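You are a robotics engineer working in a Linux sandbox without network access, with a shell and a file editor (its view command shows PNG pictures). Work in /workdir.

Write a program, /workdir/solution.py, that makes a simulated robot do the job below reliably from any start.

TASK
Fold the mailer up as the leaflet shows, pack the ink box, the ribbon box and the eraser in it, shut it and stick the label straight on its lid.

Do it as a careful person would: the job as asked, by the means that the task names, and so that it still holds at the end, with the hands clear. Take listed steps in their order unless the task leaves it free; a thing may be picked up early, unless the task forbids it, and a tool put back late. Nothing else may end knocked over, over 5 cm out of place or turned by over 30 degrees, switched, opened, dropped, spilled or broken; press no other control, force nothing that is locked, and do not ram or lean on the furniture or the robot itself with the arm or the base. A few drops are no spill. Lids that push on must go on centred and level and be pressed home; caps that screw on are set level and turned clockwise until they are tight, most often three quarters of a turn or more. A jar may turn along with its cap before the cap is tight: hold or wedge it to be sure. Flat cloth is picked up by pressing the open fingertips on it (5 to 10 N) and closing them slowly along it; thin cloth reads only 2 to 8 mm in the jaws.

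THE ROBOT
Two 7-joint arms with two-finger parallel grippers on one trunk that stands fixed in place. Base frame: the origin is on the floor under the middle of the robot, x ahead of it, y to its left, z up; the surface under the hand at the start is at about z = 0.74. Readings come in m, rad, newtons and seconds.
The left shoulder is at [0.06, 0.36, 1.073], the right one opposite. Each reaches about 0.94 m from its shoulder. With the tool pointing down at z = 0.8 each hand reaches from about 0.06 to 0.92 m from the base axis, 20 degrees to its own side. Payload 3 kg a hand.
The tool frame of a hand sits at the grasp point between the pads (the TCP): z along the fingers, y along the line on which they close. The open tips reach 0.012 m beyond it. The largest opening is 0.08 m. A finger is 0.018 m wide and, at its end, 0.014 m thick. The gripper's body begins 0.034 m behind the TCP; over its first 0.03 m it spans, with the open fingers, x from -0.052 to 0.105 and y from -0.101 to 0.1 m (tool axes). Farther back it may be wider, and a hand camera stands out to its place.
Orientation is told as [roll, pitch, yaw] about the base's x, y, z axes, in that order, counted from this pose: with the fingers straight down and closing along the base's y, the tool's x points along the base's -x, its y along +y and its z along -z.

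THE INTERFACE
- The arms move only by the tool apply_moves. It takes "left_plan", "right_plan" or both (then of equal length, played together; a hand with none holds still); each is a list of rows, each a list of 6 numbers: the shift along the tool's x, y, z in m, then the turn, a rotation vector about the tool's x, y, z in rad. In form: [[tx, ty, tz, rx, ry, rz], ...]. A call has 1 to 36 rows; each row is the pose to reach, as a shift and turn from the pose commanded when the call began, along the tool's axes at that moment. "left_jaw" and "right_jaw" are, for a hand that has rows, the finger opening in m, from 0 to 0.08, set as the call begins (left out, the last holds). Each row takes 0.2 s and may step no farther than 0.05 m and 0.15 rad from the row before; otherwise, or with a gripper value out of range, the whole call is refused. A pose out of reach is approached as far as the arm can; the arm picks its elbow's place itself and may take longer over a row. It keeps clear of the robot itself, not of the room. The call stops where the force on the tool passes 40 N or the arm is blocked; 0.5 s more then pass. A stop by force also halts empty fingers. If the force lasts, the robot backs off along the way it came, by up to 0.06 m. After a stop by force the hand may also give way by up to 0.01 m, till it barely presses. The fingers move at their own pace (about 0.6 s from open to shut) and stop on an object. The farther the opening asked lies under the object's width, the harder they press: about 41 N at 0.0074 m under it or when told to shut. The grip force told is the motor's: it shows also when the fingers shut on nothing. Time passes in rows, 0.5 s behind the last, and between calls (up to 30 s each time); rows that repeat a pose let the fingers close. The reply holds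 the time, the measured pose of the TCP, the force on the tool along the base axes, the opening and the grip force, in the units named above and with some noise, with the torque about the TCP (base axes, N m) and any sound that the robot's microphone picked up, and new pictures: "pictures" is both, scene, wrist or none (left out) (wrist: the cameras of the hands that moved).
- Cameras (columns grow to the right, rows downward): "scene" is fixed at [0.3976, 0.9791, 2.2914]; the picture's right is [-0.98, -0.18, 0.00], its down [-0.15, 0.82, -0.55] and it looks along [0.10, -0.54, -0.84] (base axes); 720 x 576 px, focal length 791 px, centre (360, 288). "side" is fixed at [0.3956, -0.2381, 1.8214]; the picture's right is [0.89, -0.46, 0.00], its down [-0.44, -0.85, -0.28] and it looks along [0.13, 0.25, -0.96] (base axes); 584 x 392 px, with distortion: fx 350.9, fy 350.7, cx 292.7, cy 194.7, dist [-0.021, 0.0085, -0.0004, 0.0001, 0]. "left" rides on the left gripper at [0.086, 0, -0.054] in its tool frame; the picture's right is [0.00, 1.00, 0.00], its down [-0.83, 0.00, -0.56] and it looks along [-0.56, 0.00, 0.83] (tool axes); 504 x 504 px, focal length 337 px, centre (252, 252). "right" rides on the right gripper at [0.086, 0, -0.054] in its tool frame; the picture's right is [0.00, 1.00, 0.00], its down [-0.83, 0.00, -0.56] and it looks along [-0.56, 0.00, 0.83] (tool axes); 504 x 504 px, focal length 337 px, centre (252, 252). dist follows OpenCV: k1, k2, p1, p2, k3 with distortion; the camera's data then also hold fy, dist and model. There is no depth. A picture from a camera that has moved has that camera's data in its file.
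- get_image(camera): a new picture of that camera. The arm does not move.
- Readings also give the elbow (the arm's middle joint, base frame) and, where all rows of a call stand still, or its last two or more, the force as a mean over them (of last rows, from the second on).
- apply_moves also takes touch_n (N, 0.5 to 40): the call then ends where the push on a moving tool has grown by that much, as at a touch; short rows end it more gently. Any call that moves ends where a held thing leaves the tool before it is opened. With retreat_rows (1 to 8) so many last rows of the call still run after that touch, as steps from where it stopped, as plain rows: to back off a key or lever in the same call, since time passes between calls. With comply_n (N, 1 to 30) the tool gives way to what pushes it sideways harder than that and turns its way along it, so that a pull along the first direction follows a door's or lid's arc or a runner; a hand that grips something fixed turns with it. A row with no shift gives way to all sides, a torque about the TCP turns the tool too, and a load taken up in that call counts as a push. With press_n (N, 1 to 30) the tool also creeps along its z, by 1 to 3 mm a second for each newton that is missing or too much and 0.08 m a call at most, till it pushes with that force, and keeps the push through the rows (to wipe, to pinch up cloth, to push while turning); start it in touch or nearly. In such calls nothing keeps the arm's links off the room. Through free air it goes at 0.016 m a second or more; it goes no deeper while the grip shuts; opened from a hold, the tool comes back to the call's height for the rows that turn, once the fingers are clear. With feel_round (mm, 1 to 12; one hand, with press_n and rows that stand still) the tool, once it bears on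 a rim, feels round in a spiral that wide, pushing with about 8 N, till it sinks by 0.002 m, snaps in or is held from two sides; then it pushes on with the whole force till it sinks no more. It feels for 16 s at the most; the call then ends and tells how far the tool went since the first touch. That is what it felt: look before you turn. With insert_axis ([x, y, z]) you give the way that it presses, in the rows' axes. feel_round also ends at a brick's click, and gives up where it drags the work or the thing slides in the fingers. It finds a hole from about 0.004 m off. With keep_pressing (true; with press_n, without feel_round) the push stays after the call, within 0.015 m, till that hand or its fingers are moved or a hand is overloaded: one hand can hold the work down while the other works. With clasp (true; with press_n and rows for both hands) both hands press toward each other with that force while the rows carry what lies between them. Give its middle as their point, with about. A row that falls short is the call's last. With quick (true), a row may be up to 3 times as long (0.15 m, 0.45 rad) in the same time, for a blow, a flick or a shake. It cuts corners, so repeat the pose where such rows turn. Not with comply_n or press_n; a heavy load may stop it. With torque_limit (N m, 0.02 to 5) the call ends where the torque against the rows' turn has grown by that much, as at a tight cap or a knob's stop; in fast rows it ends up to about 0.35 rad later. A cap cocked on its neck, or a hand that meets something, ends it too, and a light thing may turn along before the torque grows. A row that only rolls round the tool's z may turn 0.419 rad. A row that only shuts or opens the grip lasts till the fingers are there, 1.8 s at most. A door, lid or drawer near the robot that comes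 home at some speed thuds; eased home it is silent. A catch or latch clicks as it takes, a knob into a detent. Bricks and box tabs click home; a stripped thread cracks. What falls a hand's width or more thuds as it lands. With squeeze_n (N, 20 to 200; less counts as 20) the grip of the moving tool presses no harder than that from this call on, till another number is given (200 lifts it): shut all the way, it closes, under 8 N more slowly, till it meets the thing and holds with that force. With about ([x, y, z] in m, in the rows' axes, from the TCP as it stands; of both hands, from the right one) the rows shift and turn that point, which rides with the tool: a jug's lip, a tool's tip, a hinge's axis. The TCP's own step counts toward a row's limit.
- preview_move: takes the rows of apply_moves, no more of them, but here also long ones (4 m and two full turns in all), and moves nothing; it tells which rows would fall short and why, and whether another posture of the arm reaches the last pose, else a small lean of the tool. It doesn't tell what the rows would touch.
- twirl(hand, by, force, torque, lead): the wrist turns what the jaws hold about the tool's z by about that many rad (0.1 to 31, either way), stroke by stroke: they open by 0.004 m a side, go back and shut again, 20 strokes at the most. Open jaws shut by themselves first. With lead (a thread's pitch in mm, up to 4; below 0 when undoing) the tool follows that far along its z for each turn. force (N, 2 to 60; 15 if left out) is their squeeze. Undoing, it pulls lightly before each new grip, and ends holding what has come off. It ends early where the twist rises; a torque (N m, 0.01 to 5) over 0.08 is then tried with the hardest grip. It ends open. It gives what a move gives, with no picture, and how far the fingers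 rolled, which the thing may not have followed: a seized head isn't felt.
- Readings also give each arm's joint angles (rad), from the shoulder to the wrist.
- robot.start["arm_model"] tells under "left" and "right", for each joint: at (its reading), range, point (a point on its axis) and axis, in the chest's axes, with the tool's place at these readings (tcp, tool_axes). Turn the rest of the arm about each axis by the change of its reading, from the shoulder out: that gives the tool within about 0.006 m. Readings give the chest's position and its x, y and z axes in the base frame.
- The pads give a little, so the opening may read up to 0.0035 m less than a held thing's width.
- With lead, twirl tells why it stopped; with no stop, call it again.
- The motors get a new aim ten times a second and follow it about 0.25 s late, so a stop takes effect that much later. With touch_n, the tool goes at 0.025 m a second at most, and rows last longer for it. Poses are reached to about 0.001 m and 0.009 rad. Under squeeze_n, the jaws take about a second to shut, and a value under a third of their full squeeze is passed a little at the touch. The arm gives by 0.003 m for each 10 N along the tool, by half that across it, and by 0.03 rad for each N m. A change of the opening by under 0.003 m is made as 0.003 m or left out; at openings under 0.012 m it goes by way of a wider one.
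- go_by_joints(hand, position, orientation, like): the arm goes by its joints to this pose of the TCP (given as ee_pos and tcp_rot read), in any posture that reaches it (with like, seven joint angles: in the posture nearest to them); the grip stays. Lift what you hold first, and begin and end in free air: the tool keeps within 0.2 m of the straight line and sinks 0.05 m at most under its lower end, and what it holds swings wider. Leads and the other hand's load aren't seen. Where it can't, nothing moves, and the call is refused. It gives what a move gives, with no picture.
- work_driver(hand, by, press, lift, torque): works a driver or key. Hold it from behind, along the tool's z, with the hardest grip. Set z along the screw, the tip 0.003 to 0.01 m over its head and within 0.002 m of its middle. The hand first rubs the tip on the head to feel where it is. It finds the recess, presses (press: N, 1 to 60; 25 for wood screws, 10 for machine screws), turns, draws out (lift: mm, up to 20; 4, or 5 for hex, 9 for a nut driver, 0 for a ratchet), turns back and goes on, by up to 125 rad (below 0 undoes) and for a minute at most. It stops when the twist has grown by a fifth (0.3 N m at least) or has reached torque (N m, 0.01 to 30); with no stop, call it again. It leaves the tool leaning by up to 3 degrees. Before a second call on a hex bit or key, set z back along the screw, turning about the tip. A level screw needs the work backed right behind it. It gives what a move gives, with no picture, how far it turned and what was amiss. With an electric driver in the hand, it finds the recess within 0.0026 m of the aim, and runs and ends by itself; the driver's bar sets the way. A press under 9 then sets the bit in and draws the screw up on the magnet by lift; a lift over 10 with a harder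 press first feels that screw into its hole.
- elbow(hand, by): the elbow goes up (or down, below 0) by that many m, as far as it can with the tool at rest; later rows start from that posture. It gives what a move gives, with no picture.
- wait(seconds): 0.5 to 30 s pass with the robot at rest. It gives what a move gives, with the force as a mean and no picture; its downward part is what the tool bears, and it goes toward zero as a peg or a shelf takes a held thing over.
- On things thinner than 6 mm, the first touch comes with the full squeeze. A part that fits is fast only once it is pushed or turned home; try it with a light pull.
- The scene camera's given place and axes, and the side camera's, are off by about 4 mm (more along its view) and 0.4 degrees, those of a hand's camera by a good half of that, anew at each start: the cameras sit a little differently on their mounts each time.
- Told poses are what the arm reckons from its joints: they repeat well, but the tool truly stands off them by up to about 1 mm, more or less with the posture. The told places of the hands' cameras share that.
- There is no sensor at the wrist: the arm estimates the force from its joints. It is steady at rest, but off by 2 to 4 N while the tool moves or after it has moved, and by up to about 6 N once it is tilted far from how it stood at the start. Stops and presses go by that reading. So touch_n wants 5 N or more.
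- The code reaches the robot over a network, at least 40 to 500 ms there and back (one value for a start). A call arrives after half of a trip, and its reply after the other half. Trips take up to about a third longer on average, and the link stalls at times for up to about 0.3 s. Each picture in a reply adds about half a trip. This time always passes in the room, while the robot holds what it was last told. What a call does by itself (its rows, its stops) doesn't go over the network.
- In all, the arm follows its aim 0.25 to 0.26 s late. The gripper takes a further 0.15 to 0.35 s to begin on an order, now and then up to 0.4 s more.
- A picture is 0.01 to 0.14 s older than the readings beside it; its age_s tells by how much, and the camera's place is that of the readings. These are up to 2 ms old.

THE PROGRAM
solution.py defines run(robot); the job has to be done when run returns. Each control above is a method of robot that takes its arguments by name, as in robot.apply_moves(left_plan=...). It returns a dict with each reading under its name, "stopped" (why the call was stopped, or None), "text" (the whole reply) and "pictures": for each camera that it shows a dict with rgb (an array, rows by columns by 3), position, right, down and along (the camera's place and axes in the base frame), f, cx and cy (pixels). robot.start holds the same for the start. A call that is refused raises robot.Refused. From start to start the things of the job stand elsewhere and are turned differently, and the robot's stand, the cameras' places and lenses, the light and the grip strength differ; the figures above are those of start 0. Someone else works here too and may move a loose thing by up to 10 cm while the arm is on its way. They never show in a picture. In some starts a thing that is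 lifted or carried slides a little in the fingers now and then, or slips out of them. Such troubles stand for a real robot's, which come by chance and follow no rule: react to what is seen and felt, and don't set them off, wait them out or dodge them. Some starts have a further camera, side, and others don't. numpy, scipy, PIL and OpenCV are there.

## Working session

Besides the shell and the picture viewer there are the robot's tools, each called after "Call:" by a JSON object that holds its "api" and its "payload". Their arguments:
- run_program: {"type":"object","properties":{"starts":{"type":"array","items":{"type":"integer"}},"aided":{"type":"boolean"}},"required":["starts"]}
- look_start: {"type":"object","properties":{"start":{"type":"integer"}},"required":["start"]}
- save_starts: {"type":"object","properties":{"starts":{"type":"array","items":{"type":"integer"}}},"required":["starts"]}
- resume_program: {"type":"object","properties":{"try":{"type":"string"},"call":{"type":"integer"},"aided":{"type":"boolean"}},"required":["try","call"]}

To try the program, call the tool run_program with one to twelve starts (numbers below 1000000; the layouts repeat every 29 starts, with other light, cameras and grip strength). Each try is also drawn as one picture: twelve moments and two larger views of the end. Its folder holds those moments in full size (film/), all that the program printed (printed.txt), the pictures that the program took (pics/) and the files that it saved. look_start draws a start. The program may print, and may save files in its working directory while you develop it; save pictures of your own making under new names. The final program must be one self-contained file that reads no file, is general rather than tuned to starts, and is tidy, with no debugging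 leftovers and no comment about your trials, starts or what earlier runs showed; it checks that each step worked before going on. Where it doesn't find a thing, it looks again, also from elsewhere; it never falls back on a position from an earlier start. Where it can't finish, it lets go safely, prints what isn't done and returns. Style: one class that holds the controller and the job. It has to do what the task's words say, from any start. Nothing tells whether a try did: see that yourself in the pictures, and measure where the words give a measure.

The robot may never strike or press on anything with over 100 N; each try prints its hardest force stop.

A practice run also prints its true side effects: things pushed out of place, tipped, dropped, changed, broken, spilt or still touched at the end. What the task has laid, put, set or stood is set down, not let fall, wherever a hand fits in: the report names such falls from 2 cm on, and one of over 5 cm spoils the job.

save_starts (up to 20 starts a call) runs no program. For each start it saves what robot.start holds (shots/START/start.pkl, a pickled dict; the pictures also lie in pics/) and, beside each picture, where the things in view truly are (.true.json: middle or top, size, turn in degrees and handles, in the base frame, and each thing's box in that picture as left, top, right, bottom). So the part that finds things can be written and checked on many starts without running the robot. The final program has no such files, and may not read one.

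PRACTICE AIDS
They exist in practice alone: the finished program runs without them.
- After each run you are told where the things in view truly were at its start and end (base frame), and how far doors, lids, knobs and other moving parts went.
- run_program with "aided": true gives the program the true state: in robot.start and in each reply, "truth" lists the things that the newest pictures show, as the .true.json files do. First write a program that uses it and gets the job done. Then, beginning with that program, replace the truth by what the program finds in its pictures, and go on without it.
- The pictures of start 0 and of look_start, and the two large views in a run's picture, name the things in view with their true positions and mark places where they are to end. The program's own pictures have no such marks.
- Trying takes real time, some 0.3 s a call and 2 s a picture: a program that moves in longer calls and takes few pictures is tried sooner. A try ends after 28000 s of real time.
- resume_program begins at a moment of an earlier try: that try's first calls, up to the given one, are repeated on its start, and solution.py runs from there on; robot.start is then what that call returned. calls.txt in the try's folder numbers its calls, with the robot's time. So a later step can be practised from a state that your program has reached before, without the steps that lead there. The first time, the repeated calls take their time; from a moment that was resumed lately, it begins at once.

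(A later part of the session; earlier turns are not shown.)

Call:
{"api": "run_program", "payload": {"starts": [112,113,114,115,116,117,118,119,120,121,122,123]}}

```text
start 112: the program ran to its end; ended at 1209 s after 595 calls; force stops 0; side effects: none; picture: runs/120_start112/film.png
truly, at the start (base frame, m): mailer middle [0.55, -0.055, 0.741], turned 163.0 degrees; ink box middle [0.445, 0.159, 0.749], turned -66.0 degrees; mailer inside top [0.549, -0.059, 0.743], turned 163.0 degrees; ribbon box middle [0.535, 0.203, 0.748], turned 79.0 degrees; eraser middle [0.4, -0.314, 0.748], turned 125.0 degrees; label middle [0.593, -0.371, 0.799], turned -55.0 degrees; label feeder middle [0.623, -0.349, 0.775], turned -55.0 degrees; mailer tuck flap middle [0.481, -0.277, 0.741], turned to -0.0 degrees (shut 90.0, open 0.0); mailer left lid wing middle [0.601, -0.237, 0.741], turned to 0.0 degrees (shut 90.0, open 0.0); mailer lid middle [0.503, -0.206, 0.741], turned to -0.0 degrees (shut 90.0, open 0.0); mailer left back ear middle [0.634, -0.163, 0.741], turned to 0.0 degrees (shut 90.0, open 0.0); mailer back wall middle [0.526, -0.131, 0.741], turned to -0.0 degrees (shut 90.0, open 0.0); mailer right lid wing middle [0.405, -0.176, 0.741], turned to 0.0 degrees (shut 90.0, open 0.0); mailer right front ear middle [0.467, 0.054, 0.741], turned to -0.0 degrees (shut 90.0, open 0.0); mailer left outer wall middle [0.667, -0.091, 0.741], turned to -0.0 degrees (shut 90.0, open 0.0); mailer right back ear middle [0.42, -0.096, 0.741], turned to 0.0 degrees (shut 90.0, open 0.0)
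truly, at the end (base frame, m): mailer middle [0.49, 0.034, 0.741], turned -85.0 degrees; ink box middle [0.488, 0.075, 0.752], turned 5.0 degrees; mailer inside top [0.494, 0.034, 0.743], turned -85.0 degrees; ribbon box middle [0.494, -0.007, 0.751], turned -176.0 degrees; eraser middle [0.496, 0.033, 0.751], turned -175.0 degrees; label middle [0.491, 0.014, 0.798], turned -84.0 degrees; label feeder middle [0.623, -0.349, 0.775], turned -55.0 degrees; mailer left wall top middle [0.482, 0.123, 0.799], turned to 87.4 degrees (shut 90.0, open 0.0); mailer left outer wall middle [0.482, 0.127, 0.77], turned to 89.5 degrees (shut 90.0, open 0.0); mailer left back ear middle [0.51, 0.126, 0.768], turned to 89.4 degrees (shut 90.0, open 0.0); mailer left inner wall middle [0.482, 0.12, 0.771], turned to 91.9 degrees (shut 90.0, open 0.0); mailer left front ear middle [0.453, 0.121, 0.769], turned to 89.4 degrees (shut 90.0, open 0.0); mailer left lid wing middle [0.484, 0.111, 0.776], turned to 103.2 degrees (shut 90.0, open 0.0); mailer right wall top middle [0.498, -0.056, 0.799], turned to 86.9 degrees (shut 90.0, open 0.0); mailer right outer wall middle [0.499, -0.06, 0.77], turned to 89.5 degrees (shut 90.0, open 0.0); mailer right front ear middle [0.469, -0.059, 0.769], turned to 89.4 degrees (shut 90.0, open 0.0)
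truly, parts that move: mailer tuck flap turns from 90 (shut) to 0 (open) degrees: -0 at the start, -2.5 to 111.9 on the way, 88.1 at the end; mailer left lid wing turns from 90 (shut) to 0 (open) degrees: 0 at the start, 0 to 172 on the way, 103.2 at the end; mailer lid turns from 90 (shut) to 0 (open) degrees: -0 at the start, -57.7 to 91.5 on the way, 91.5 at the end; mailer left back ear turns from 90 (shut) to 0 (open) degrees: 0 at the start, -1.3 to 148 on the way, 89.4 at the end; mailer back wall turns from 90 (shut) to 0 (open) degrees: -0 at the start, -0 to 91.3 on the way, 91.2 at the end; mailer right lid wing turns from 90 (shut) to 0 (open) degrees: 0 at the start, -0.2 to 172 on the way, 91.8 at the end; mailer right front ear turns from 90 (shut) to 0 (open) degrees: -0 at the start, -42.3 to 147.1 on the way, 89.4 at the end; mailer left outer wall turns from 90 (shut) to 0 (open) degrees: -0 at the start, -0.2 to 90.2 on the way, 89.5 at the end
done

start 113: the program ran to its end; ended at 1141 s after 550 calls; force stops 2, the hardest at 40 N; side effects: none; picture: runs/120_start113/film.png
truly, at the start (base frame, m): mailer middle [0.333, 0.085, 0.741], turned -101.0 degrees; ink box middle [0.45, 0.395, 0.749], turned 92.0 degrees; mailer inside top [0.337, 0.085, 0.743], turned -101.0 degrees; ribbon box middle [0.617, 0.31, 0.748], turned -163.0 degrees; eraser middle [0.339, -0.237, 0.748], turned 115.0 degrees; label middle [0.522, -0.169, 0.799], turned -93.0 degrees; label feeder middle [0.559, -0.172, 0.775], turned -93.0 degrees; mailer right lid wing middle [0.468, -0.047, 0.741], turned to 0.0 degrees (shut 90.0, open 0.0); mailer left inner wall middle [0.37, 0.267, 0.741], turned to -0.0 degrees (shut 90.0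, open 0.0); mailer left wall top middle [0.364, 0.236, 0.741], turned to -0.0 degrees (shut 90.0, open 0.0); mailer left outer wall middle [0.357, 0.205, 0.741], turned to -0.0 degrees (shut 90.0, open 0.0); mailer right back ear middle [0.388, -0.04, 0.741], turned to 0.0 degrees (shut 90.0, open 0.0); mailer left back ear middle [0.432, 0.18, 0.741], turned to 0.0 degrees (shut 90.0, open 0.0); mailer tuck flap middle [0.562, 0.039, 0.741], turned to -0.0 degrees (shut 90.0, open 0.0); mailer lid middle [0.488, 0.054, 0.741], turned to -0.0 degrees (shut 90.0, open 0.0); mailer left front ear middle [0.278, 0.211, 0.741], turned to -0.0 degrees (shut 90.0, open 0.0)
truly, at the end (base frame, m): mailer middle [0.429, 0.198, 0.741], turned -85.0 degrees; ink box middle [0.43, 0.237, 0.752], turned -175.0 degrees; mailer inside top [0.433, 0.198, 0.743], turned -85.0 degrees; ribbon box middle [0.433, 0.154, 0.751], turned -177.0 degrees; eraser middle [0.432, 0.194, 0.751], turned 5.0 degrees; label middle [0.43, 0.178, 0.798], turned -85.0 degrees; label feeder middle [0.559, -0.172, 0.775], turned -93.0 degrees; mailer left wall top middle [0.422, 0.288, 0.799], turned to 89.3 degrees (shut 90.0, open 0.0); mailer left back ear middle [0.45, 0.29, 0.768], turned to 89.4 degrees (shut 90.0, open 0.0); mailer left outer wall middle [0.421, 0.291, 0.77], turned to 89.5 degrees (shut 90.0, open 0.0); mailer left inner wall middle [0.422, 0.284, 0.771], turned to 90.0 degrees (shut 90.0, open 0.0); mailer left lid wing middle [0.424, 0.275, 0.776], turned to 103.3 degrees (shut 90.0, open 0.0); mailer left front ear middle [0.392, 0.285, 0.769], turned to 89.4 degrees (shut 90.0, open 0.0)
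truly, parts that move: mailer right lid wing turns from 90 (shut) to 0 (open) degrees: 0 at the start, -0.1 to 172 on the way, 92.9 at the end; mailer left inner wall turns from 90 (shut) to 0 (open) degrees: -0 at the start, -0 to 154.4 on the way, 90 at the end; mailer left wall top turns from 90 (shut) to 0 (open) degrees: -0 at the start, -0.5 to 91.6 on the way, 89.3 at the end; mailer left outer wall turns from 90 (shut) to 0 (open) degrees: -0 at the start, -0 to 90.5 on the way, 89.5 at the end; mailer right back ear turns from 90 (shut) to 0 (open) degrees: 0 at the start, -1.4 to 147 on the way, 89.4 at the end; mailer left back ear turns from 90 (shut) to 0 (open) degrees: 0 at the start, -1.4 to 148.2 on the way, 89.4 at the end; mailer tuck flap turns from 90 (shut) to 0 (open) degrees: -0 at the start, -2.4 to 113 on the way, 88 at the end; mailer lid turns from 90 (shut) to 0 (open) degrees: -0 at the start, -57.1 to 91.5 on the way, 91.5 at the end
done

start 114: the program ran to its end; ended at 1297 s after 584 calls; force stops 0; side effects: none; picture: runs/120_start114/film.png
truly, at the start (base frame, m): mailer middle [0.411, 0.074, 0.741], turned -140.0 degrees; ink box middle [0.429, 0.342, 0.749], turned 23.0 degrees; mailer inside top [0.414, 0.071, 0.743], turned -140.0 degrees; ribbon box middle [0.596, 0.353, 0.748], turned -35.0 degrees; eraser middle [0.301, -0.212, 0.748], turned 48.0 degrees; label middle [0.487, -0.239, 0.799], turned -107.0 degrees; mailer tuck flap middle [0.562, -0.104, 0.741], turned to -0.0 degrees (shut 90.0, open 0.0); label feeder middle [0.523, -0.25, 0.775], turned -107.0 degrees; mailer left lid wing middle [0.592, 0.019, 0.741], turned to 0.0 degrees (shut 90.0, open 0.0); mailer lid middle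 [0.514, -0.047, 0.741], turned to -0.0 degrees (shut 90.0, open 0.0); mailer left inner wall middle [0.552, 0.194, 0.741], turned to -0.0 degrees (shut 90.0, open 0.0); mailer left wall top middle [0.528, 0.173, 0.741], turned to -0.0 degrees (shut 90.0, open 0.0); mailer left front ear middle [0.445, 0.206, 0.741], turned to -0.0 degrees (shut 90.0, open 0.0); mailer left outer wall middle [0.504, 0.153, 0.741], turned to -0.0 degrees (shut 90.0, open 0.0); leaflet middle [0.822, 0.126, 0.873], turned -104.0 degrees; mailer right lid wing middle [0.436, -0.114, 0.741], turned to 0.0 degrees (shut 90.0, open 0.0)
truly, at the end (base frame, m): mailer middle [0.386, 0.133, 0.741], turned -86.0 degrees; ink box middle [0.388, 0.174, 0.752], turned 1.0 degrees; mailer inside top [0.39, 0.134, 0.743], turned -86.0 degrees; ribbon box middle [0.39, 0.091, 0.751], turned 3.0 degrees; eraser middle [0.392, 0.13, 0.751], turned 4.0 degrees; label middle [0.388, 0.113, 0.798], turned -86.0 degrees; label feeder middle [0.523, -0.25, 0.775], turned -107.0 degrees; mailer left wall top middle [0.381, 0.223, 0.799], turned to 88.6 degrees (shut 90.0, open 0.0); mailer left back ear middle [0.409, 0.225, 0.768], turned to 89.4 degrees (shut 90.0, open 0.0); mailer left outer wall middle [0.38, 0.227, 0.77], turned to 89.5 degrees (shut 90.0, open 0.0); mailer left inner wall middle [0.381, 0.219, 0.771], turned to 90.7 degrees (shut 90.0, open 0.0); mailer left lid wing middle [0.382, 0.21, 0.776], turned to 103.2 degrees (shut 90.0, open 0.0); mailer left front ear middle [0.351, 0.221, 0.769], turned to 89.4 degrees (shut 90.0, open 0.0)
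truly, parts that move: mailer tuck flap turns from 90 (shut) to 0 (open) degrees: -0 at the start, -2.6 to 112.4 on the way, 88 at the end; mailer left lid wing turns from 90 (shut) to 0 (open) degrees: 0 at the start, 0 to 172 on the way, 103.2 at the end; mailer lid turns from 90 (shut) to 0 (open) degrees: -0 at the start, -57.8 to 91.5 on the way, 91.5 at the end; mailer left inner wall turns from 90 (shut) to 0 (open) degrees: -0 at the start, -0 to 154.5 on the way, 90.7 at the end; mailer left wall top turns from 90 (shut) to 0 (open) degrees: -0 at the start, -0.4 to 90.7 on the way, 88.6 at the end; mailer left front ear turns from 90 (shut) to 0 (open) degrees: -0 at the start, -36 to 145.9 on the way, 89.4 at the end; mailer left outer wall turns from 90 (shut) to 0 (open) degrees: -0 at the start, -0 to 90.4 on the way, 89.5 at the end; mailer right lid wing turns from 90 (shut) to 0 (open) degrees: 0 at the start, -0.3 to 172 on the way, 91.6 at the end
trouble: the ink box was not caught
done

start 115: the program ran to its end; ended at 1156 s after 542 calls; force stops 0; side effects: none; picture: runs/120_start115/film.png
truly, at the start (base frame, m): mailer middle [0.46, 0.002, 0.741], turned -123.0 degrees; ink box middle [0.401, 0.281, 0.749], turned -74.0 degrees; mailer inside top [0.463, 0.0, 0.743], turned -123.0 degrees; ribbon box middle [0.541, 0.272, 0.748], turned 31.0 degrees; eraser middle [0.403, -0.277, 0.748], turned 147.0 degrees; label middle [0.573, -0.256, 0.799], turned -122.0 degrees; label feeder middle [0.605, -0.276, 0.775], turned -122.0 degrees; mailer right lid wing middle [0.536, -0.171, 0.741], turned to 0.0 degrees (shut 90.0, open 0.0); mailer left inner wall middle [0.561, 0.157, 0.741], turned to -0.0 degrees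 (shut 90.0, open 0.0); mailer tuck flap middle [0.655, -0.126, 0.741], turned to -0.0 degrees (shut 90.0, open 0.0); mailer right back ear middle [0.464, -0.135, 0.741], turned to 0.0 degrees (shut 90.0, open 0.0); mailer left wall top middle [0.544, 0.131, 0.741], turned to -0.0 degrees (shut 90.0, open 0.0); mailer lid middle [0.592, -0.085, 0.741], turned to -0.0 degrees (shut 90.0, open 0.0); mailer left outer wall middle [0.527, 0.104, 0.741], turned to -0.0 degrees (shut 90.0, open 0.0); mailer left front ear middle [0.456, 0.14, 0.741], turned to -0.0 degrees (shut 90.0, open 0.0); mailer back wall middle [0.527, -0.042, 0.741], turned to -0.0 degrees (shut 90.0, open 0.0)
truly, at the end (base frame, m): mailer middle [0.48, 0.091, 0.741], turned -85.0 degrees; ink box middle [0.481, 0.133, 0.752], turned 6.0 degrees; mailer inside top [0.484, 0.092, 0.743], turned -85.0 degrees; ribbon box middle [0.485, 0.049, 0.751], turned 5.0 degrees; eraser middle [0.489, 0.088, 0.751], turned -175.0 degrees; label middle [0.483, 0.071, 0.798], turned -85.0 degrees; label feeder middle [0.605, -0.275, 0.775], turned -122.0 degrees; mailer left wall top middle [0.472, 0.181, 0.799], turned to 87.6 degrees (shut 90.0, open 0.0); mailer left outer wall middle [0.472, 0.185, 0.77], turned to 89.5 degrees (shut 90.0, open 0.0); mailer left back ear middle [0.501, 0.184, 0.768], turned to 89.4 degrees (shut 90.0, open 0.0); mailer left inner wall middle [0.473, 0.177, 0.771], turned to 91.6 degrees (shut 90.0, open 0.0); mailer left front ear middle [0.443, 0.179, 0.769], turned to 89.4 degrees (shut 90.0, open 0.0); mailer left lid wing middle [0.474, 0.168, 0.776], turned to 103.2 degrees (shut 90.0, open 0.0)
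truly, parts that move: mailer right lid wing turns from 90 (shut) to 0 (open) degrees: 0 at the start, -0.3 to 172 on the way, 89.9 at the end; mailer left inner wall turns from 90 (shut) to 0 (open) degrees: -0 at the start, -0 to 154.6 on the way, 91.6 at the end; mailer tuck flap turns from 90 (shut) to 0 (open) degrees: -0 at the start, -2.5 to 111.5 on the way, 88 at the end; mailer right back ear turns from 90 (shut) to 0 (open) degrees: 0 at the start, 0 to 147.7 on the way, 89.4 at the end; mailer left wall top turns from 90 (shut) to 0 (open) degrees: -0 at the start, -1.6 to 89.9 on the way, 87.6 at the end; mailer lid turns from 90 (shut) to 0 (open) degrees: -0 at the start, -58.2 to 91.5 on the way, 91.5 at the end; mailer left outer wall turns from 90 (shut) to 0 (open) degrees: -0 at the start, -0 to 90.5 on the way, 89.5 at the end; mailer left front ear turns from 90 (shut) to 0 (open) degrees: -0 at the start, -34.3 to 147.7 on the way, 89.4 at the end
done

start 116: the program ran to its end; ended at 1164 s after 535 calls; force stops 0; side effects: none; picture: runs/120_start116/film.png
truly, at the start (base frame, m): mailer middle [0.45, -0.005, 0.741], turned -80.0 degrees; ink box middle [0.532, 0.395, 0.749], turned -47.0 degrees; mailer inside top [0.454, -0.004, 0.743], turned -80.0 degrees; ribbon box middle [0.711, 0.155, 0.748], turned -104.0 degrees; eraser middle [0.529, -0.412, 0.748], turned 136.0 degrees; label middle [0.637, -0.274, 0.799], turned -115.0 degrees; mailer left back ear middle [0.509, 0.119, 0.741], turned to 0.0 degrees (shut 90.0, open 0.0); mailer left inner wall middle [0.42, 0.177, 0.741], turned to -0.0 degrees (shut 90.0, open 0.0); mailer left wall top middle [0.425, 0.147, 0.741], turned to -0.0 degrees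 (shut 90.0, open 0.0); mailer left outer wall middle [0.43, 0.116, 0.741], turned to -0.0 degrees (shut 90.0, open 0.0); mailer left lid wing middle [0.59, 0.123, 0.741], turned to 0.0 degrees (shut 90.0, open 0.0); label feeder middle [0.671, -0.29, 0.775], turned -115.0 degrees; mailer left front ear middle [0.354, 0.093, 0.741], turned to -0.0 degrees (shut 90.0, open 0.0); mailer back wall middle [0.529, 0.008, 0.741], turned to -0.0 degrees (shut 90.0, open 0.0); mailer right inner wall middle [0.481, -0.187, 0.741], turned to -0.0 degrees (shut 90.0, open 0.0); mailer lid middle [0.607, 0.021, 0.741], turned to -0.0 degrees (shut 90.0, open 0.0)
truly, at the end (base frame, m): mailer middle [0.503, 0.062, 0.741], turned -87.0 degrees; ink box middle [0.503, 0.105, 0.752], turned 5.0 degrees; mailer inside top [0.507, 0.062, 0.743], turned -87.0 degrees; ribbon box middle [0.507, 0.019, 0.751], turned 2.0 degrees; eraser middle [0.512, 0.058, 0.751], turned -177.0 degrees; label middle [0.505, 0.042, 0.798], turned -87.0 degrees; label feeder middle [0.671, -0.29, 0.775], turned -115.0 degrees; mailer left wall top middle [0.498, 0.152, 0.799], turned to 90.0 degrees (shut 90.0, open 0.0); mailer left outer wall middle [0.498, 0.155, 0.77], turned to 89.5 degrees (shut 90.0, open 0.0); mailer left front ear middle [0.469, 0.15, 0.769], turned to 89.4 degrees (shut 90.0, open 0.0); mailer left inner wall middle [0.498, 0.148, 0.771], turned to 89.3 degrees (shut 90.0, open 0.0); mailer left back ear middle [0.526, 0.153, 0.768], turned to 89.4 degrees (shut 90.0, open 0.0); mailer left lid wing middle [0.5, 0.139, 0.776], turned to 103.2 degrees (shut 90.0, open 0.0); mailer right wall top middle [0.508, -0.028, 0.799], turned to 87.0 degrees (shut 90.0, open 0.0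); mailer right outer wall middle [0.508, -0.032, 0.77], turned to 89.5 degrees (shut 90.0, open 0.0)
truly, parts that move: mailer left back ear turns from 90 (shut) to 0 (open) degrees: 0 at the start, -0.6 to 146.9 on the way, 89.4 at the end; mailer left inner wall turns from 90 (shut) to 0 (open) degrees: -0 at the start, -0 to 154.4 on the way, 89.3 at the end; mailer left wall top turns from 90 (shut) to 0 (open) degrees: -0 at the start, -0.5 to 91.5 on the way, 90 at the end; mailer left outer wall turns from 90 (shut) to 0 (open) degrees: -0 at the start, -0 to 90.5 on the way, 89.5 at the end; mailer left lid wing turns from 90 (shut) to 0 (open) degrees: 0 at the start, 0 to 172 on the way, 103.2 at the end; mailer left front ear turns from 90 (shut) to 0 (open) degrees: -0 at the start, -32 to 145.6 on the way, 89.4 at the end; mailer back wall turns from 90 (shut) to 0 (open) degrees: -0 at the start, -0 to 91.3 on the way, 91.2 at the end; mailer right inner wall turns from 90 (shut) to 0 (open) degrees: -0 at the start, -0.1 to 154.5 on the way, 92.2 at the end
done

start 117: the program ran to its end; ended at 1348 s after 550 calls; force stops 0; side effects: none; picture: runs/120_start117/film.png
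truly, at the start (base frame, m): mailer middle [0.391, -0.034, 0.741], turned -96.0 degrees; ink box middle [0.596, 0.282, 0.749], turned -81.0 degrees; mailer inside top [0.395, -0.034, 0.743], turned -96.0 degrees; ribbon box middle [0.394, 0.29, 0.748], turned 144.0 degrees; eraser middle [0.387, -0.313, 0.748], turned 104.0 degrees; label middle [0.531, -0.258, 0.799], turned -121.0 degrees; label feeder middle [0.563, -0.277, 0.775], turned -121.0 degrees; mailer left lid wing middle [0.56, 0.052, 0.741], turned to 0.0 degrees (shut 90.0, open 0.0); mailer right lid wing middle [0.538, -0.153, 0.741], turned to 0.0 degrees (shut 90.0, open 0.0); mailer right back ear middle [0.457, -0.154, 0.741], turned to 0.0 degrees (shut 90.0, open 0.0); mailer left back ear middle [0.481, 0.07, 0.741], turned to 0.0 degrees (shut 90.0, open 0.0); leaflet middle [0.834, 0.062, 0.873], turned -69.0 degrees; mailer right inner wall middle [0.372, -0.218, 0.741], turned to -0.0 degrees (shut 90.0, open 0.0); mailer right wall top middle [0.375, -0.187, 0.741], turned to -0.0 degrees (shut 90.0, open 0.0); mailer left inner wall middle [0.411, 0.15, 0.741], turned to -0.0 degrees (shut 90.0, open 0.0); mailer left wall top middle [0.407, 0.119, 0.741], turned to -0.0 degrees (shut 90.0, open 0.0)
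truly, at the end (base frame, m): mailer middle [0.392, 0.071, 0.741], turned -86.0 degrees; ink box middle [0.393, 0.112, 0.752], turned 4.0 degrees; mailer inside top [0.396, 0.072, 0.743], turned -86.0 degrees; ribbon box middle [0.397, 0.029, 0.751], turned -176.0 degrees; eraser middle [0.399, 0.067, 0.751], turned 4.0 degrees; label middle [0.392, 0.052, 0.798], turned -86.0 degrees; label feeder middle [0.563, -0.277, 0.775], turned -121.0 degrees; mailer left wall top middle [0.386, 0.161, 0.799], turned to 87.6 degrees (shut 90.0, open 0.0); mailer left back ear middle [0.414, 0.163, 0.768], turned to 89.4 degrees (shut 90.0, open 0.0); mailer left outer wall middle [0.386, 0.165, 0.77], turned to 89.5 degrees (shut 90.0, open 0.0); mailer left inner wall middle [0.386, 0.157, 0.771], turned to 91.6 degrees (shut 90.0, open 0.0); mailer left lid wing middle [0.388, 0.148, 0.776], turned to 103.2 degrees (shut 90.0, open 0.0); mailer left front ear middle [0.357, 0.159, 0.769], turned to 89.4 degrees (shut 90.0, open 0.0); mailer right wall top middle [0.398, -0.019, 0.799], turned to 87.2 degrees (shut 90.0, open 0.0)
truly, parts that move: mailer left lid wing turns from 90 (shut) to 0 (open) degrees: 0 at the start, -0.8 to 172 on the way, 103.2 at the end; mailer right lid wing turns from 90 (shut) to 0 (open) degrees: 0 at the start, -0.7 to 172 on the way, 92.4 at the end; mailer right back ear turns from 90 (shut) to 0 (open) degrees: 0 at the start, 0 to 142.5 on the way, 89.4 at the end; mailer left back ear turns from 90 (shut) to 0 (open) degrees: 0 at the start, 0 to 146.9 on the way, 89.4 at the end; mailer right inner wall turns from 90 (shut) to 0 (open) degrees: -0 at the start, -0.1 to 154.5 on the way, 92.1 at the end; mailer right wall top turns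 from 90 (shut) to 0 (open) degrees: -0 at the start, -1.6 to 90.2 on the way, 87.2 at the end; mailer left inner wall turns from 90 (shut) to 0 (open) degrees: -0 at the start, -0 to 154.5 on the way, 91.6 at the end; mailer left wall top turns from 90 (shut) to 0 (open) degrees: -0 at the start, -1.6 to 90 on the way, 87.6 at the end
done

start 118: the program ran to its end; ended at 1284 s after 597 calls; force stops 2, the hardest at 40 N; side effects: none; picture: runs/120_start118/film.png
truly, at the start (base frame, m): mailer middle [0.476, 0.051, 0.741], turned 28.0 degrees; ink box middle [0.423, 0.411, 0.749], turned -11.0 degrees; mailer inside top [0.474, 0.054, 0.743], turned 28.0 degrees; ribbon box middle [0.545, 0.335, 0.748], turned 27.0 degrees; eraser middle [0.308, -0.22, 0.748], turned -180.0 degrees; label middle [0.375, -0.295, 0.799], turned -88.0 degrees; mailer front wall middle [0.514, -0.019, 0.741], turned to 0.0 degrees (shut 90.0, open 0.0); mailer left front ear middle [0.414, -0.072, 0.741], turned to -0.0 degrees (shut 90.0, open 0.0); mailer right lid wing middle [0.491, 0.239, 0.741], turned to 0.0 degrees (shut 90.0, open 0.0); mailer right front ear middle [0.612, 0.035, 0.741], turned to -0.0 degrees (shut 90.0, open 0.0); label feeder middle [0.413, -0.294, 0.775], turned -88.0 degrees; mailer right back ear middle [0.537, 0.173, 0.741], turned to 0.0 degrees (shut 90.0, open 0.0); mailer left outer wall middle [0.368, -0.007, 0.741], turned to -0.0 degrees (shut 90.0, open 0.0); mailer left wall top middle [0.34, -0.022, 0.741], turned to -0.0 degrees (shut 90.0, open 0.0); mailer tuck flap middle [0.365, 0.256, 0.741], turned to -0.0 degrees (shut 90.0, open 0.0); mailer right inner wall middle [0.638, 0.139, 0.741],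 turned to -0.0 degrees (shut 90.0, open 0.0)
truly, at the end (base frame, m): mailer middle [0.389, 0.09, 0.741], turned -84.0 degrees; ink box middle [0.389, 0.131, 0.752], turned 6.0 degrees; mailer inside top [0.393, 0.09, 0.743], turned -84.0 degrees; ribbon box middle [0.395, 0.048, 0.751], turned 7.0 degrees; eraser middle [0.398, 0.089, 0.751], turned -174.0 degrees; label middle [0.391, 0.07, 0.798], turned -85.0 degrees; label feeder middle [0.412, -0.294, 0.775], turned -88.0 degrees; mailer left wall top middle [0.38, 0.18, 0.799], turned to 88.1 degrees (shut 90.0, open 0.0); mailer left back ear middle [0.408, 0.183, 0.768], turned to 89.4 degrees (shut 90.0, open 0.0); mailer left outer wall middle [0.379, 0.183, 0.77], turned to 89.5 degrees (shut 90.0, open 0.0); mailer left inner wall middle [0.38, 0.176, 0.771], turned to 91.1 degrees (shut 90.0, open 0.0); mailer left lid wing middle [0.382, 0.167, 0.776], turned to 103.3 degrees (shut 90.0, open 0.0); mailer left front ear middle [0.351, 0.177, 0.769], turned to 89.4 degrees (shut 90.0, open 0.0)
truly, parts that move: mailer front wall turns from 90 (shut) to 0 (open) degrees: 0 at the start, 0 to 151.6 on the way, 89.3 at the end; mailer left front ear turns from 90 (shut) to 0 (open) degrees: -0 at the start, -36.7 to 145.9 on the way, 89.4 at the end; mailer right lid wing turns from 90 (shut) to 0 (open) degrees: 0 at the start, -0.4 to 172 on the way, 92.5 at the end; mailer right front ear turns from 90 (shut) to 0 (open) degrees: -0 at the start, -36.7 to 147.3 on the way, 89.4 at the end; mailer right back ear turns from 90 (shut) to 0 (open) degrees: 0 at the start, -1.3 to 144.7 on the way, 89.4 at the end; mailer left outer wall turns from 90 (shut) to 0 (open) degrees: -0 at the start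, -0 to 90.5 on the way, 89.5 at the end; mailer left wall top turns from 90 (shut) to 0 (open) degrees: -0 at the start, -0.5 to 90.3 on the way, 88.1 at the end; mailer tuck flap turns from 90 (shut) to 0 (open) degrees: -0 at the start, -2.6 to 113 on the way, 88 at the end
trouble: stopped in row 3 (right hand): the force on the tool passed its limit at 40 N (the readings are from after the stop); the commanded pose is now the measured one
done

start 119: the program ran to its end; ended at 1202 s after 534 calls; force stops 0; side effects: none; picture: runs/120_start119/film.png
truly, at the start (base frame, m): mailer middle [0.555, 0.04, 0.741], turned -76.0 degrees; ink box middle [0.466, 0.297, 0.749], turned -122.0 degrees; mailer inside top [0.558, 0.041, 0.743], turned -76.0 degrees; ribbon box middle [0.593, 0.362, 0.748], turned 146.0 degrees; eraser middle [0.466, -0.362, 0.748], turned -115.0 degrees; label middle [0.744, -0.151, 0.799], turned -110.0 degrees; mailer left inner wall middle [0.511, 0.219, 0.741], turned to -0.0 degrees (shut 90.0, open 0.0); mailer left back ear middle [0.604, 0.168, 0.741], turned to 0.0 degrees (shut 90.0, open 0.0); mailer left wall top middle [0.518, 0.189, 0.741], turned to -0.0 degrees (shut 90.0, open 0.0); mailer left lid wing middle [0.685, 0.177, 0.741], turned to 0.0 degrees (shut 90.0, open 0.0); mailer left outer wall middle [0.526, 0.158, 0.741], turned to -0.0 degrees (shut 90.0, open 0.0); mailer left front ear middle [0.452, 0.13, 0.741], turned to -0.0 degrees (shut 90.0, open 0.0); mailer right front ear middle [0.505, -0.088, 0.741], turned to -0.0 degrees (shut 90.0, open 0.0); mailer right inner wall middle [0.598, -0.14, 0.741], turned to -0.0 degrees (shut 90.0, open 0.0); mailer right wall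 top middle [0.591, -0.11, 0.741], turned to -0.0 degrees (shut 90.0, open 0.0); mailer back wall middle [0.632, 0.059, 0.741], turned to -0.0 degrees (shut 90.0, open 0.0)
truly, at the end (base frame, m): mailer middle [0.55, 0.157, 0.741], turned -86.0 degrees; ink box middle [0.553, 0.199, 0.752], turned -175.0 degrees; mailer inside top [0.554, 0.157, 0.743], turned -86.0 degrees; ribbon box middle [0.554, 0.113, 0.751], turned -176.0 degrees; eraser middle [0.556, 0.152, 0.751], turned -176.0 degrees; label middle [0.551, 0.139, 0.798], turned -86.0 degrees; mailer left wall top middle [0.543, 0.247, 0.799], turned to 87.9 degrees (shut 90.0, open 0.0); mailer left outer wall middle [0.543, 0.25, 0.77], turned to 89.5 degrees (shut 90.0, open 0.0); mailer left front ear middle [0.514, 0.245, 0.769], turned to 89.4 degrees (shut 90.0, open 0.0); mailer left inner wall middle [0.543, 0.243, 0.771], turned to 91.4 degrees (shut 90.0, open 0.0); mailer left back ear middle [0.572, 0.249, 0.768], turned to 89.4 degrees (shut 90.0, open 0.0); mailer left lid wing middle [0.545, 0.234, 0.776], turned to 103.2 degrees (shut 90.0, open 0.0)
truly, parts that move: mailer left inner wall turns from 90 (shut) to 0 (open) degrees: -0 at the start, -0 to 153.6 on the way, 91.4 at the end; mailer left back ear turns from 90 (shut) to 0 (open) degrees: 0 at the start, -1.2 to 145.5 on the way, 89.4 at the end; mailer left wall top turns from 90 (shut) to 0 (open) degrees: -0 at the start, -0.5 to 90 on the way, 87.9 at the end; mailer left lid wing turns from 90 (shut) to 0 (open) degrees: 0 at the start, 0 to 172 on the way, 103.2 at the end; mailer left outer wall turns from 90 (shut) to 0 (open) degrees: -0 at the start, -0 to 90.5 on the way, 89.5 at the end; mailer left front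 ear turns from 90 (shut) to 0 (open) degrees: -0 at the start, -40.8 to 148.3 on the way, 89.4 at the end; mailer right front ear turns from 90 (shut) to 0 (open) degrees: -0 at the start, -40.8 to 146 on the way, 89.4 at the end; mailer right inner wall turns from 90 (shut) to 0 (open) degrees: -0 at the start, -0.1 to 154.6 on the way, 92.5 at the end
done

start 120: the program ran to its end; ended at 1642 s after 731 calls; force stops 0; side effects: none; picture: runs/120_start120/film.png
truly, at the start (base frame, m): mailer middle [0.413, -0.049, 0.741], turned 19.0 degrees; ink box middle [0.361, 0.313, 0.749], turned -81.0 degrees; mailer inside top [0.412, -0.045, 0.743], turned 19.0 degrees; ribbon box middle [0.539, 0.192, 0.748], turned 159.0 degrees; eraser middle [0.341, -0.247, 0.748], turned -28.0 degrees; label middle [0.38, -0.369, 0.799], turned -82.0 degrees; mailer right lid wing middle [0.458, 0.135, 0.741], turned to 0.0 degrees (shut 90.0, open 0.0); mailer right back ear middle [0.494, 0.062, 0.741], turned to 0.0 degrees (shut 90.0, open 0.0); mailer right inner wall middle [0.588, 0.012, 0.741], turned to -0.0 degrees (shut 90.0, open 0.0); mailer tuck flap middle [0.337, 0.171, 0.741], turned to -0.0 degrees (shut 90.0, open 0.0); label feeder middle [0.417, -0.364, 0.775], turned -82.0 degrees; mailer right wall top middle [0.559, 0.002, 0.741], turned to -0.0 degrees (shut 90.0, open 0.0); mailer lid middle [0.361, 0.101, 0.741], turned to -0.0 degrees (shut 90.0, open 0.0); mailer right outer wall middle [0.529, -0.009, 0.741], turned to -0.0 degrees (shut 90.0, open 0.0); mailer back wall middle [0.387, 0.027, 0.741], turned to -0.0 degrees (shut 90.0, open 0.0); mailer right front ear middle [0.545, -0.086, 0.741], turned to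 -0.0 degrees (shut 90.0, open 0.0)
truly, at the end (base frame, m): mailer middle [0.39, 0.025, 0.741], turned -84.0 degrees; ink box middle [0.388, 0.069, 0.752], turned 5.0 degrees; mailer inside top [0.394, 0.025, 0.743], turned -84.0 degrees; ribbon box middle [0.395, -0.017, 0.751], turned -175.0 degrees; eraser middle [0.399, 0.021, 0.751], turned 6.0 degrees; label middle [0.484, -0.227, 0.74], turned -168.0 degrees; label feeder middle [0.435, -0.361, 0.775], turned -92.0 degrees; mailer right wall top middle [0.399, -0.065, 0.799], turned to 87.4 degrees (shut 90.0, open 0.0); mailer right outer wall middle [0.399, -0.069, 0.77], turned to 89.5 degrees (shut 90.0, open 0.0); mailer right back ear middle [0.427, -0.062, 0.768], turned to 89.4 degrees (shut 90.0, open 0.0); mailer right inner wall middle [0.398, -0.061, 0.771], turned to 91.9 degrees (shut 90.0, open 0.0); mailer right lid wing middle [0.399, -0.056, 0.775], turned to 91.5 degrees (shut 90.0, open 0.0); mailer right front ear middle [0.369, -0.068, 0.769], turned to 89.4 degrees (shut 90.0, open 0.0); mailer left wall top middle [0.381, 0.114, 0.799], turned to 87.5 degrees (shut 90.0, open 0.0); mailer left back ear middle [0.409, 0.117, 0.768], turned to 89.4 degrees (shut 90.0, open 0.0); mailer left outer wall middle [0.38, 0.118, 0.77], turned to 89.5 degrees (shut 90.0, open 0.0)
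truly, parts that move: mailer right lid wing turns from 90 (shut) to 0 (open) degrees: 0 at the start, -0.3 to 172 on the way, 91.5 at the end; mailer right back ear turns from 90 (shut) to 0 (open) degrees: 0 at the start, -1.4 to 147.6 on the way, 89.4 at the end; mailer right inner wall turns from 90 (shut) to 0 (open) degrees: -0 at the start, -0.1 to 154.5 on the way, 91.9 at the end; mailer tuck flap turns from 90 (shut) to 0 (open) degrees: -0 at the start, -2.5 to 111.9 on the way, 88 at the end; mailer right wall top turns from 90 (shut) to 0 (open) degrees: -0 at the start, -0.5 to 90.3 on the way, 87.4 at the end; mailer lid turns from 90 (shut) to 0 (open) degrees: -0 at the start, -58.2 to 91.5 on the way, 91.5 at the end; mailer right outer wall turns from 90 (shut) to 0 (open) degrees: -0 at the start, -0.1 to 90.5 on the way, 89.5 at the end; mailer back wall turns from 90 (shut) to 0 (open) degrees: -0 at the start, -0 to 91.3 on the way, 91.1 at the end
trouble: a pose is out of reach
trouble: the label was not found
trouble: the label was not found
trouble: the label was not found
trouble: the step did not work
not done: stick label

start 121: the program ran to its end; ended at 901 s after 433 calls; force stops 4, the hardest at 43 N; side effects: none; picture: runs/120_start121/film.png
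truly, at the start (base frame, m): mailer middle [0.343, 0.099, 0.741], turned -89.0 degrees; ink box middle [0.6, 0.305, 0.749], turned 147.0 degrees; mailer inside top [0.347, 0.099, 0.743], turned -89.0 degrees; ribbon box middle [0.447, 0.388, 0.748], turned -24.0 degrees; eraser middle [0.38, -0.286, 0.748], turned -8.0 degrees; label middle [0.559, -0.169, 0.799], turned -73.0 degrees; label feeder middle [0.595, -0.158, 0.775], turned -73.0 degrees; mailer right lid wing middle [0.503, -0.001, 0.741], turned to 0.0 degrees (shut 90.0, open 0.0); mailer right inner wall middle [0.345, -0.085, 0.741], turned to -0.0 degrees (shut 90.0, open 0.0); mailer right back ear middle [0.423, -0.012, 0.741], turned to 0.0 degrees (shut 90.0, open 0.0); mailer right wall top middle [0.345, -0.054, 0.741], turned to -0.0 degrees (shut 90.0, open 0.0); mailer left lid wing middle [0.501, 0.204, 0.741], turned to 0.0 degrees (shut 90.0, open 0.0); mailer right outer wall middle [0.344, -0.023, 0.741], turned to -0.0 degrees (shut 90.0, open 0.0); mailer left back ear middle [0.42, 0.213, 0.741], turned to 0.0 degrees (shut 90.0, open 0.0); mailer left inner wall middle [0.341, 0.284, 0.741], turned to -0.0 degrees (shut 90.0, open 0.0); mailer left wall top middle [0.341, 0.253, 0.741], turned to -0.0 degrees (shut 90.0, open 0.0)
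truly, at the end (base frame, m): mailer middle [0.445, 0.177, 0.741], turned -70.0 degrees; ink box middle [0.603, 0.38, 0.749], turned 147.0 degrees; mailer inside top [0.449, 0.179, 0.743], turned -70.0 degrees; ribbon box middle [0.472, 0.439, 0.748], turned -23.0 degrees; eraser middle [0.38, -0.286, 0.748], turned -8.0 degrees; label middle [0.559, -0.169, 0.799], turned -73.0 degrees; mailer left lid wing middle [0.479, 0.299, 0.845], turned to 0.5 degrees (shut 90.0, open 0.0); mailer tuck flap middle [0.521, 0.205, 0.919], turned to -0.4 degrees (shut 90.0, open 0.0); mailer right lid wing middle [0.551, 0.107, 0.845], turned to -1.2 degrees (shut 90.0, open 0.0); mailer right inner wall middle [0.481, 0.079, 0.804], turned to 79.5 degrees (shut 90.0, open 0.0); mailer lid middle [0.515, 0.203, 0.845], turned to 15.4 degrees (shut 90.0, open 0.0); mailer right wall top middle [0.49, 0.056, 0.79], turned to 25.1 degrees (shut 90.0, open 0.0); mailer left back ear middle [0.45, 0.28, 0.774], turned to 76.4 degrees (shut 90.0, open 0.0); mailer right back ear middle [0.515, 0.103, 0.775], turned to 80.6 degrees (shut 90.0, open 0.0); mailer right outer wall middle [0.484, 0.073, 0.764], turned to 52.1 degrees (shut 90.0, open 0.0); mailer right front ear middle [0.44, 0.072, 0.774], turned to 71.8 degrees (shut 90.0, open 0.0)
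truly, parts that move: mailer right lid wing turns from 90 (shut) to 0 (open) degrees: 0 at the start, -1.3 to 0 on the way, -1.2 at the end; mailer right inner wall turns from 90 (shut) to 0 (open) degrees: -0 at the start, -0.1 to 154.5 on the way, 79.5 at the end; mailer right back ear turns from 90 (shut) to 0 (open) degrees: 0 at the start, -1.1 to 146.5 on the way, 80.6 at the end; mailer right wall top turns from 90 (shut) to 0 (open) degrees: -0 at the start, -1.6 to 49.6 on the way, 25.1 at the end; mailer left lid wing turns from 90 (shut) to 0 (open) degrees: 0 at the start, -0.2 to 0.5 on the way, 0.5 at the end; mailer right outer wall turns from 90 (shut) to 0 (open) degrees: -0 at the start, -2.2 to 91.1 on the way, 52.1 at the end; mailer left back ear turns from 90 (shut) to 0 (open) degrees: 0 at the start, -1.1 to 147.1 on the way, 76.4 at the end; mailer left inner wall turns from 90 (shut) to 0 (open) degrees: -0 at the start, -0 to 1.3 on the way, 1.2 at the end
trouble: the side wall did not fold over the ears
trouble: the side wall did not fold over the ears
trouble: the side wall did not fold over the ears
trouble: the side wall did not fold over the ears
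trouble: the step did not work
not done: roll sides, pack items, shut lid, stick label

start 122: the program ran to its end; ended at 1252 s after 590 calls; force stops 0; side effects: none; picture: runs/120_start122/film.png
truly, at the start (base frame, m): mailer middle [0.475, -0.048, 0.741], turned -80.0 degrees; ink box middle [0.675, 0.277, 0.749], turned 176.0 degrees; mailer inside top [0.479, -0.047, 0.743], turned -80.0 degrees; ribbon box middle [0.636, 0.174, 0.748], turned -150.0 degrees; eraser middle [0.39, -0.411, 0.748], turned -149.0 degrees; label middle [0.484, -0.345, 0.799], turned -122.0 degrees; label feeder middle [0.515, -0.365, 0.775], turned -122.0 degrees; mailer left lid wing middle [0.613, 0.082, 0.741], turned to 0.0 degrees (shut 90.0, open 0.0); mailer right inner wall middle [0.509, -0.229, 0.741], turned to -0.0 degrees (shut 90.0, open 0.0); mailer right wall top middle [0.503, -0.199, 0.741], turned to -0.0 degrees (shut 90.0, open 0.0); mailer left back ear middle [0.532, 0.077, 0.741], turned to 0.0 degrees (shut 90.0, open 0.0); mailer right outer wall middle [0.497, -0.168, 0.741], turned to -0.0 degrees (shut 90.0, open 0.0); mailer left inner wall middle [0.442, 0.134, 0.741], turned to -0.0 degrees (shut 90.0, open 0.0); mailer left wall top middle [0.447, 0.104, 0.741], turned to -0.0 degrees (shut 90.0, open 0.0); mailer right front ear middle [0.418, -0.172, 0.741], turned to -0.0 degrees (shut 90.0, open 0.0); mailer lid middle [0.631, -0.019, 0.741], turned to -0.0 degrees (shut 90.0, open 0.0)
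truly, at the end (base frame, m): mailer middle [0.498, 0.166, 0.741], turned -87.0 degrees; mailer inside top [0.502, 0.166, 0.743], turned -87.0 degrees; ribbon box middle [0.504, 0.123, 0.751], turned -177.0 degrees; eraser middle [0.506, 0.163, 0.751], turned -177.0 degrees; label middle [0.499, 0.146, 0.798], turned -88.0 degrees; label feeder middle [0.515, -0.365, 0.775], turned -122.0 degrees; mailer left wall top middle [0.493, 0.256, 0.799], turned to 87.3 degrees (shut 90.0, open 0.0); mailer left outer wall middle [0.493, 0.26, 0.77], turned to 89.5 degrees (shut 90.0, open 0.0); mailer left inner wall middle [0.493, 0.253, 0.771], turned to 92.0 degrees (shut 90.0, open 0.0); mailer left front ear middle [0.464, 0.255, 0.769], turned to 89.4 degrees (shut 90.0, open 0.0); mailer left back ear middle [0.522, 0.258, 0.768], turned to 89.4 degrees (shut 90.0, open 0.0); mailer left lid wing middle [0.495, 0.243, 0.776], turned to 103.2 degrees (shut 90.0, open 0.0)
truly, parts that move: mailer left lid wing turns from 90 (shut) to 0 (open) degrees: 0 at the start, 0 to 172 on the way, 103.2 at the end; mailer right inner wall turns from 90 (shut) to 0 (open) degrees: -0 at the start, -0.1 to 154.5 on the way, 92.6 at the end; mailer right wall top turns from 90 (shut) to 0 (open) degrees: -0 at the start, -0.6 to 89.7 on the way, 86.6 at the end; mailer left back ear turns from 90 (shut) to 0 (open) degrees: 0 at the start, -0.3 to 148.5 on the way, 89.4 at the end; mailer right outer wall turns from 90 (shut) to 0 (open) degrees: -0 at the start, -0.1 to 90.4 on the way, 89.5 at the end; mailer left inner wall turns from 90 (shut) to 0 (open) degrees: -0 at the start, -0 to 154.4 on the way, 92 at the end; mailer left wall top turns from 90 (shut) to 0 (open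) degrees: -0 at the start, -0.8 to 89.6 on the way, 87.3 at the end; mailer right front ear turns from 90 (shut) to 0 (open) degrees: -0 at the start, -33.9 to 145.6 on the way, 89.4 at the end
trouble: the eraser has slipped out
done

start 123: the program ran to its end; ended at 1181 s after 567 calls; force stops 0; side effects: none; picture: runs/120_start123/film.png
truly, at the start (base frame, m): mailer middle [0.363, 0.064, 0.741], turned -100.0 degrees; ink box middle [0.329, 0.321, 0.749], turned 30.0 degrees; mailer inside top [0.366, 0.064, 0.743], turned -100.0 degrees; ribbon box middle [0.566, 0.289, 0.748], turned -138.0 degrees; eraser middle [0.325, -0.27, 0.748], turned 105.0 degrees; label middle [0.449, -0.319, 0.799], turned -118.0 degrees; leaflet middle [0.835, -0.104, 0.873], turned -77.0 degrees; mailer left lid wing middle [0.537, 0.138, 0.741], turned to 0.0 degrees (shut 90.0, open 0.0); mailer left back ear middle [0.46, 0.161, 0.741], turned to 0.0 degrees (shut 90.0, open 0.0); mailer left inner wall middle [0.395, 0.246, 0.741], turned to -0.0 degrees (shut 90.0, open 0.0); mailer left wall top middle [0.389, 0.216, 0.741], turned to -0.0 degrees (shut 90.0, open 0.0); mailer left outer wall middle [0.384, 0.185, 0.741], turned to -0.0 degrees (shut 90.0, open 0.0); mailer right lid wing middle [0.501, -0.064, 0.741], turned to 0.0 degrees (shut 90.0, open 0.0); label feeder middle [0.482, -0.337, 0.775], turned -118.0 degrees; mailer tuck flap middle [0.592, 0.024, 0.741], turned to -0.0 degrees (shut 90.0, open 0.0); mailer lid middle [0.519, 0.037, 0.741], turned to -0.0 degrees (shut 90.0, open 0.0)
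truly, at the end (base frame, m): mailer middle [0.392, 0.039, 0.741], turned -85.0 degrees; ink box middle [0.393, 0.08, 0.752], turned 4.0 degrees; mailer inside top [0.396, 0.039, 0.743], turned -85.0 degrees; ribbon box middle [0.397, -0.003, 0.751], turned -175.0 degrees; eraser middle [0.397, 0.035, 0.751], turned 6.0 degrees; label middle [0.393, 0.019, 0.798], turned -85.0 degrees; label feeder middle [0.482, -0.337, 0.775], turned -118.0 degrees; mailer left wall top middle [0.383, 0.129, 0.799], turned to 87.7 degrees (shut 90.0, open 0.0); mailer left back ear middle [0.412, 0.131, 0.768], turned to 89.4 degrees (shut 90.0, open 0.0); mailer left outer wall middle [0.383, 0.132, 0.77], turned to 89.5 degrees (shut 90.0, open 0.0); mailer left inner wall middle [0.384, 0.125, 0.771], turned to 91.6 degrees (shut 90.0, open 0.0); mailer left lid wing middle [0.385, 0.116, 0.776], turned to 103.3 degrees (shut 90.0, open 0.0); mailer right wall top middle [0.4, -0.051, 0.799], turned to 87.0 degrees (shut 90.0, open 0.0); mailer left front ear middle [0.354, 0.126, 0.769], turned to 89.4 degrees (shut 90.0, open 0.0); mailer right outer wall middle [0.401, -0.054, 0.77], turned to 89.5 degrees (shut 90.0, open 0.0); mailer right back ear middle [0.429, -0.048, 0.768], turned to 89.4 degrees (shut 90.0, open 0.0)
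truly, parts that move: mailer left lid wing turns from 90 (shut) to 0 (open) degrees: 0 at the start, 0 to 172 on the way, 103.3 at the end; mailer left back ear turns from 90 (shut) to 0 (open) degrees: 0 at the start, -1.4 to 147.4 on the way, 89.4 at the end; mailer left inner wall turns from 90 (shut) to 0 (open) degrees: -0 at the start, -0 to 154.6 on the way, 91.6 at the end; mailer left wall top turns from 90 (shut) to 0 (open) degrees: -0 at the start, -1.6 to 90.3 on the way, 87.7 at the end; mailer left outer wall turns from 90 (shut) to 0 (open) degrees: -0 at the start, -0 to 90.5 on the way, 89.5 at the end; mailer right lid wing turns from 90 (shut) to 0 (open) degrees: 0 at the start, 0 to 172 on the way, 90.1 at the end; mailer tuck flap turns from 90 (shut) to 0 (open) degrees: -0 at the start, -2.6 to 112.7 on the way, 88 at the end; mailer lid turns from 90 (shut) to 0 (open) degrees: -0 at the start, -57.7 to 91.5 on the way, 91.5 at the end
done
```

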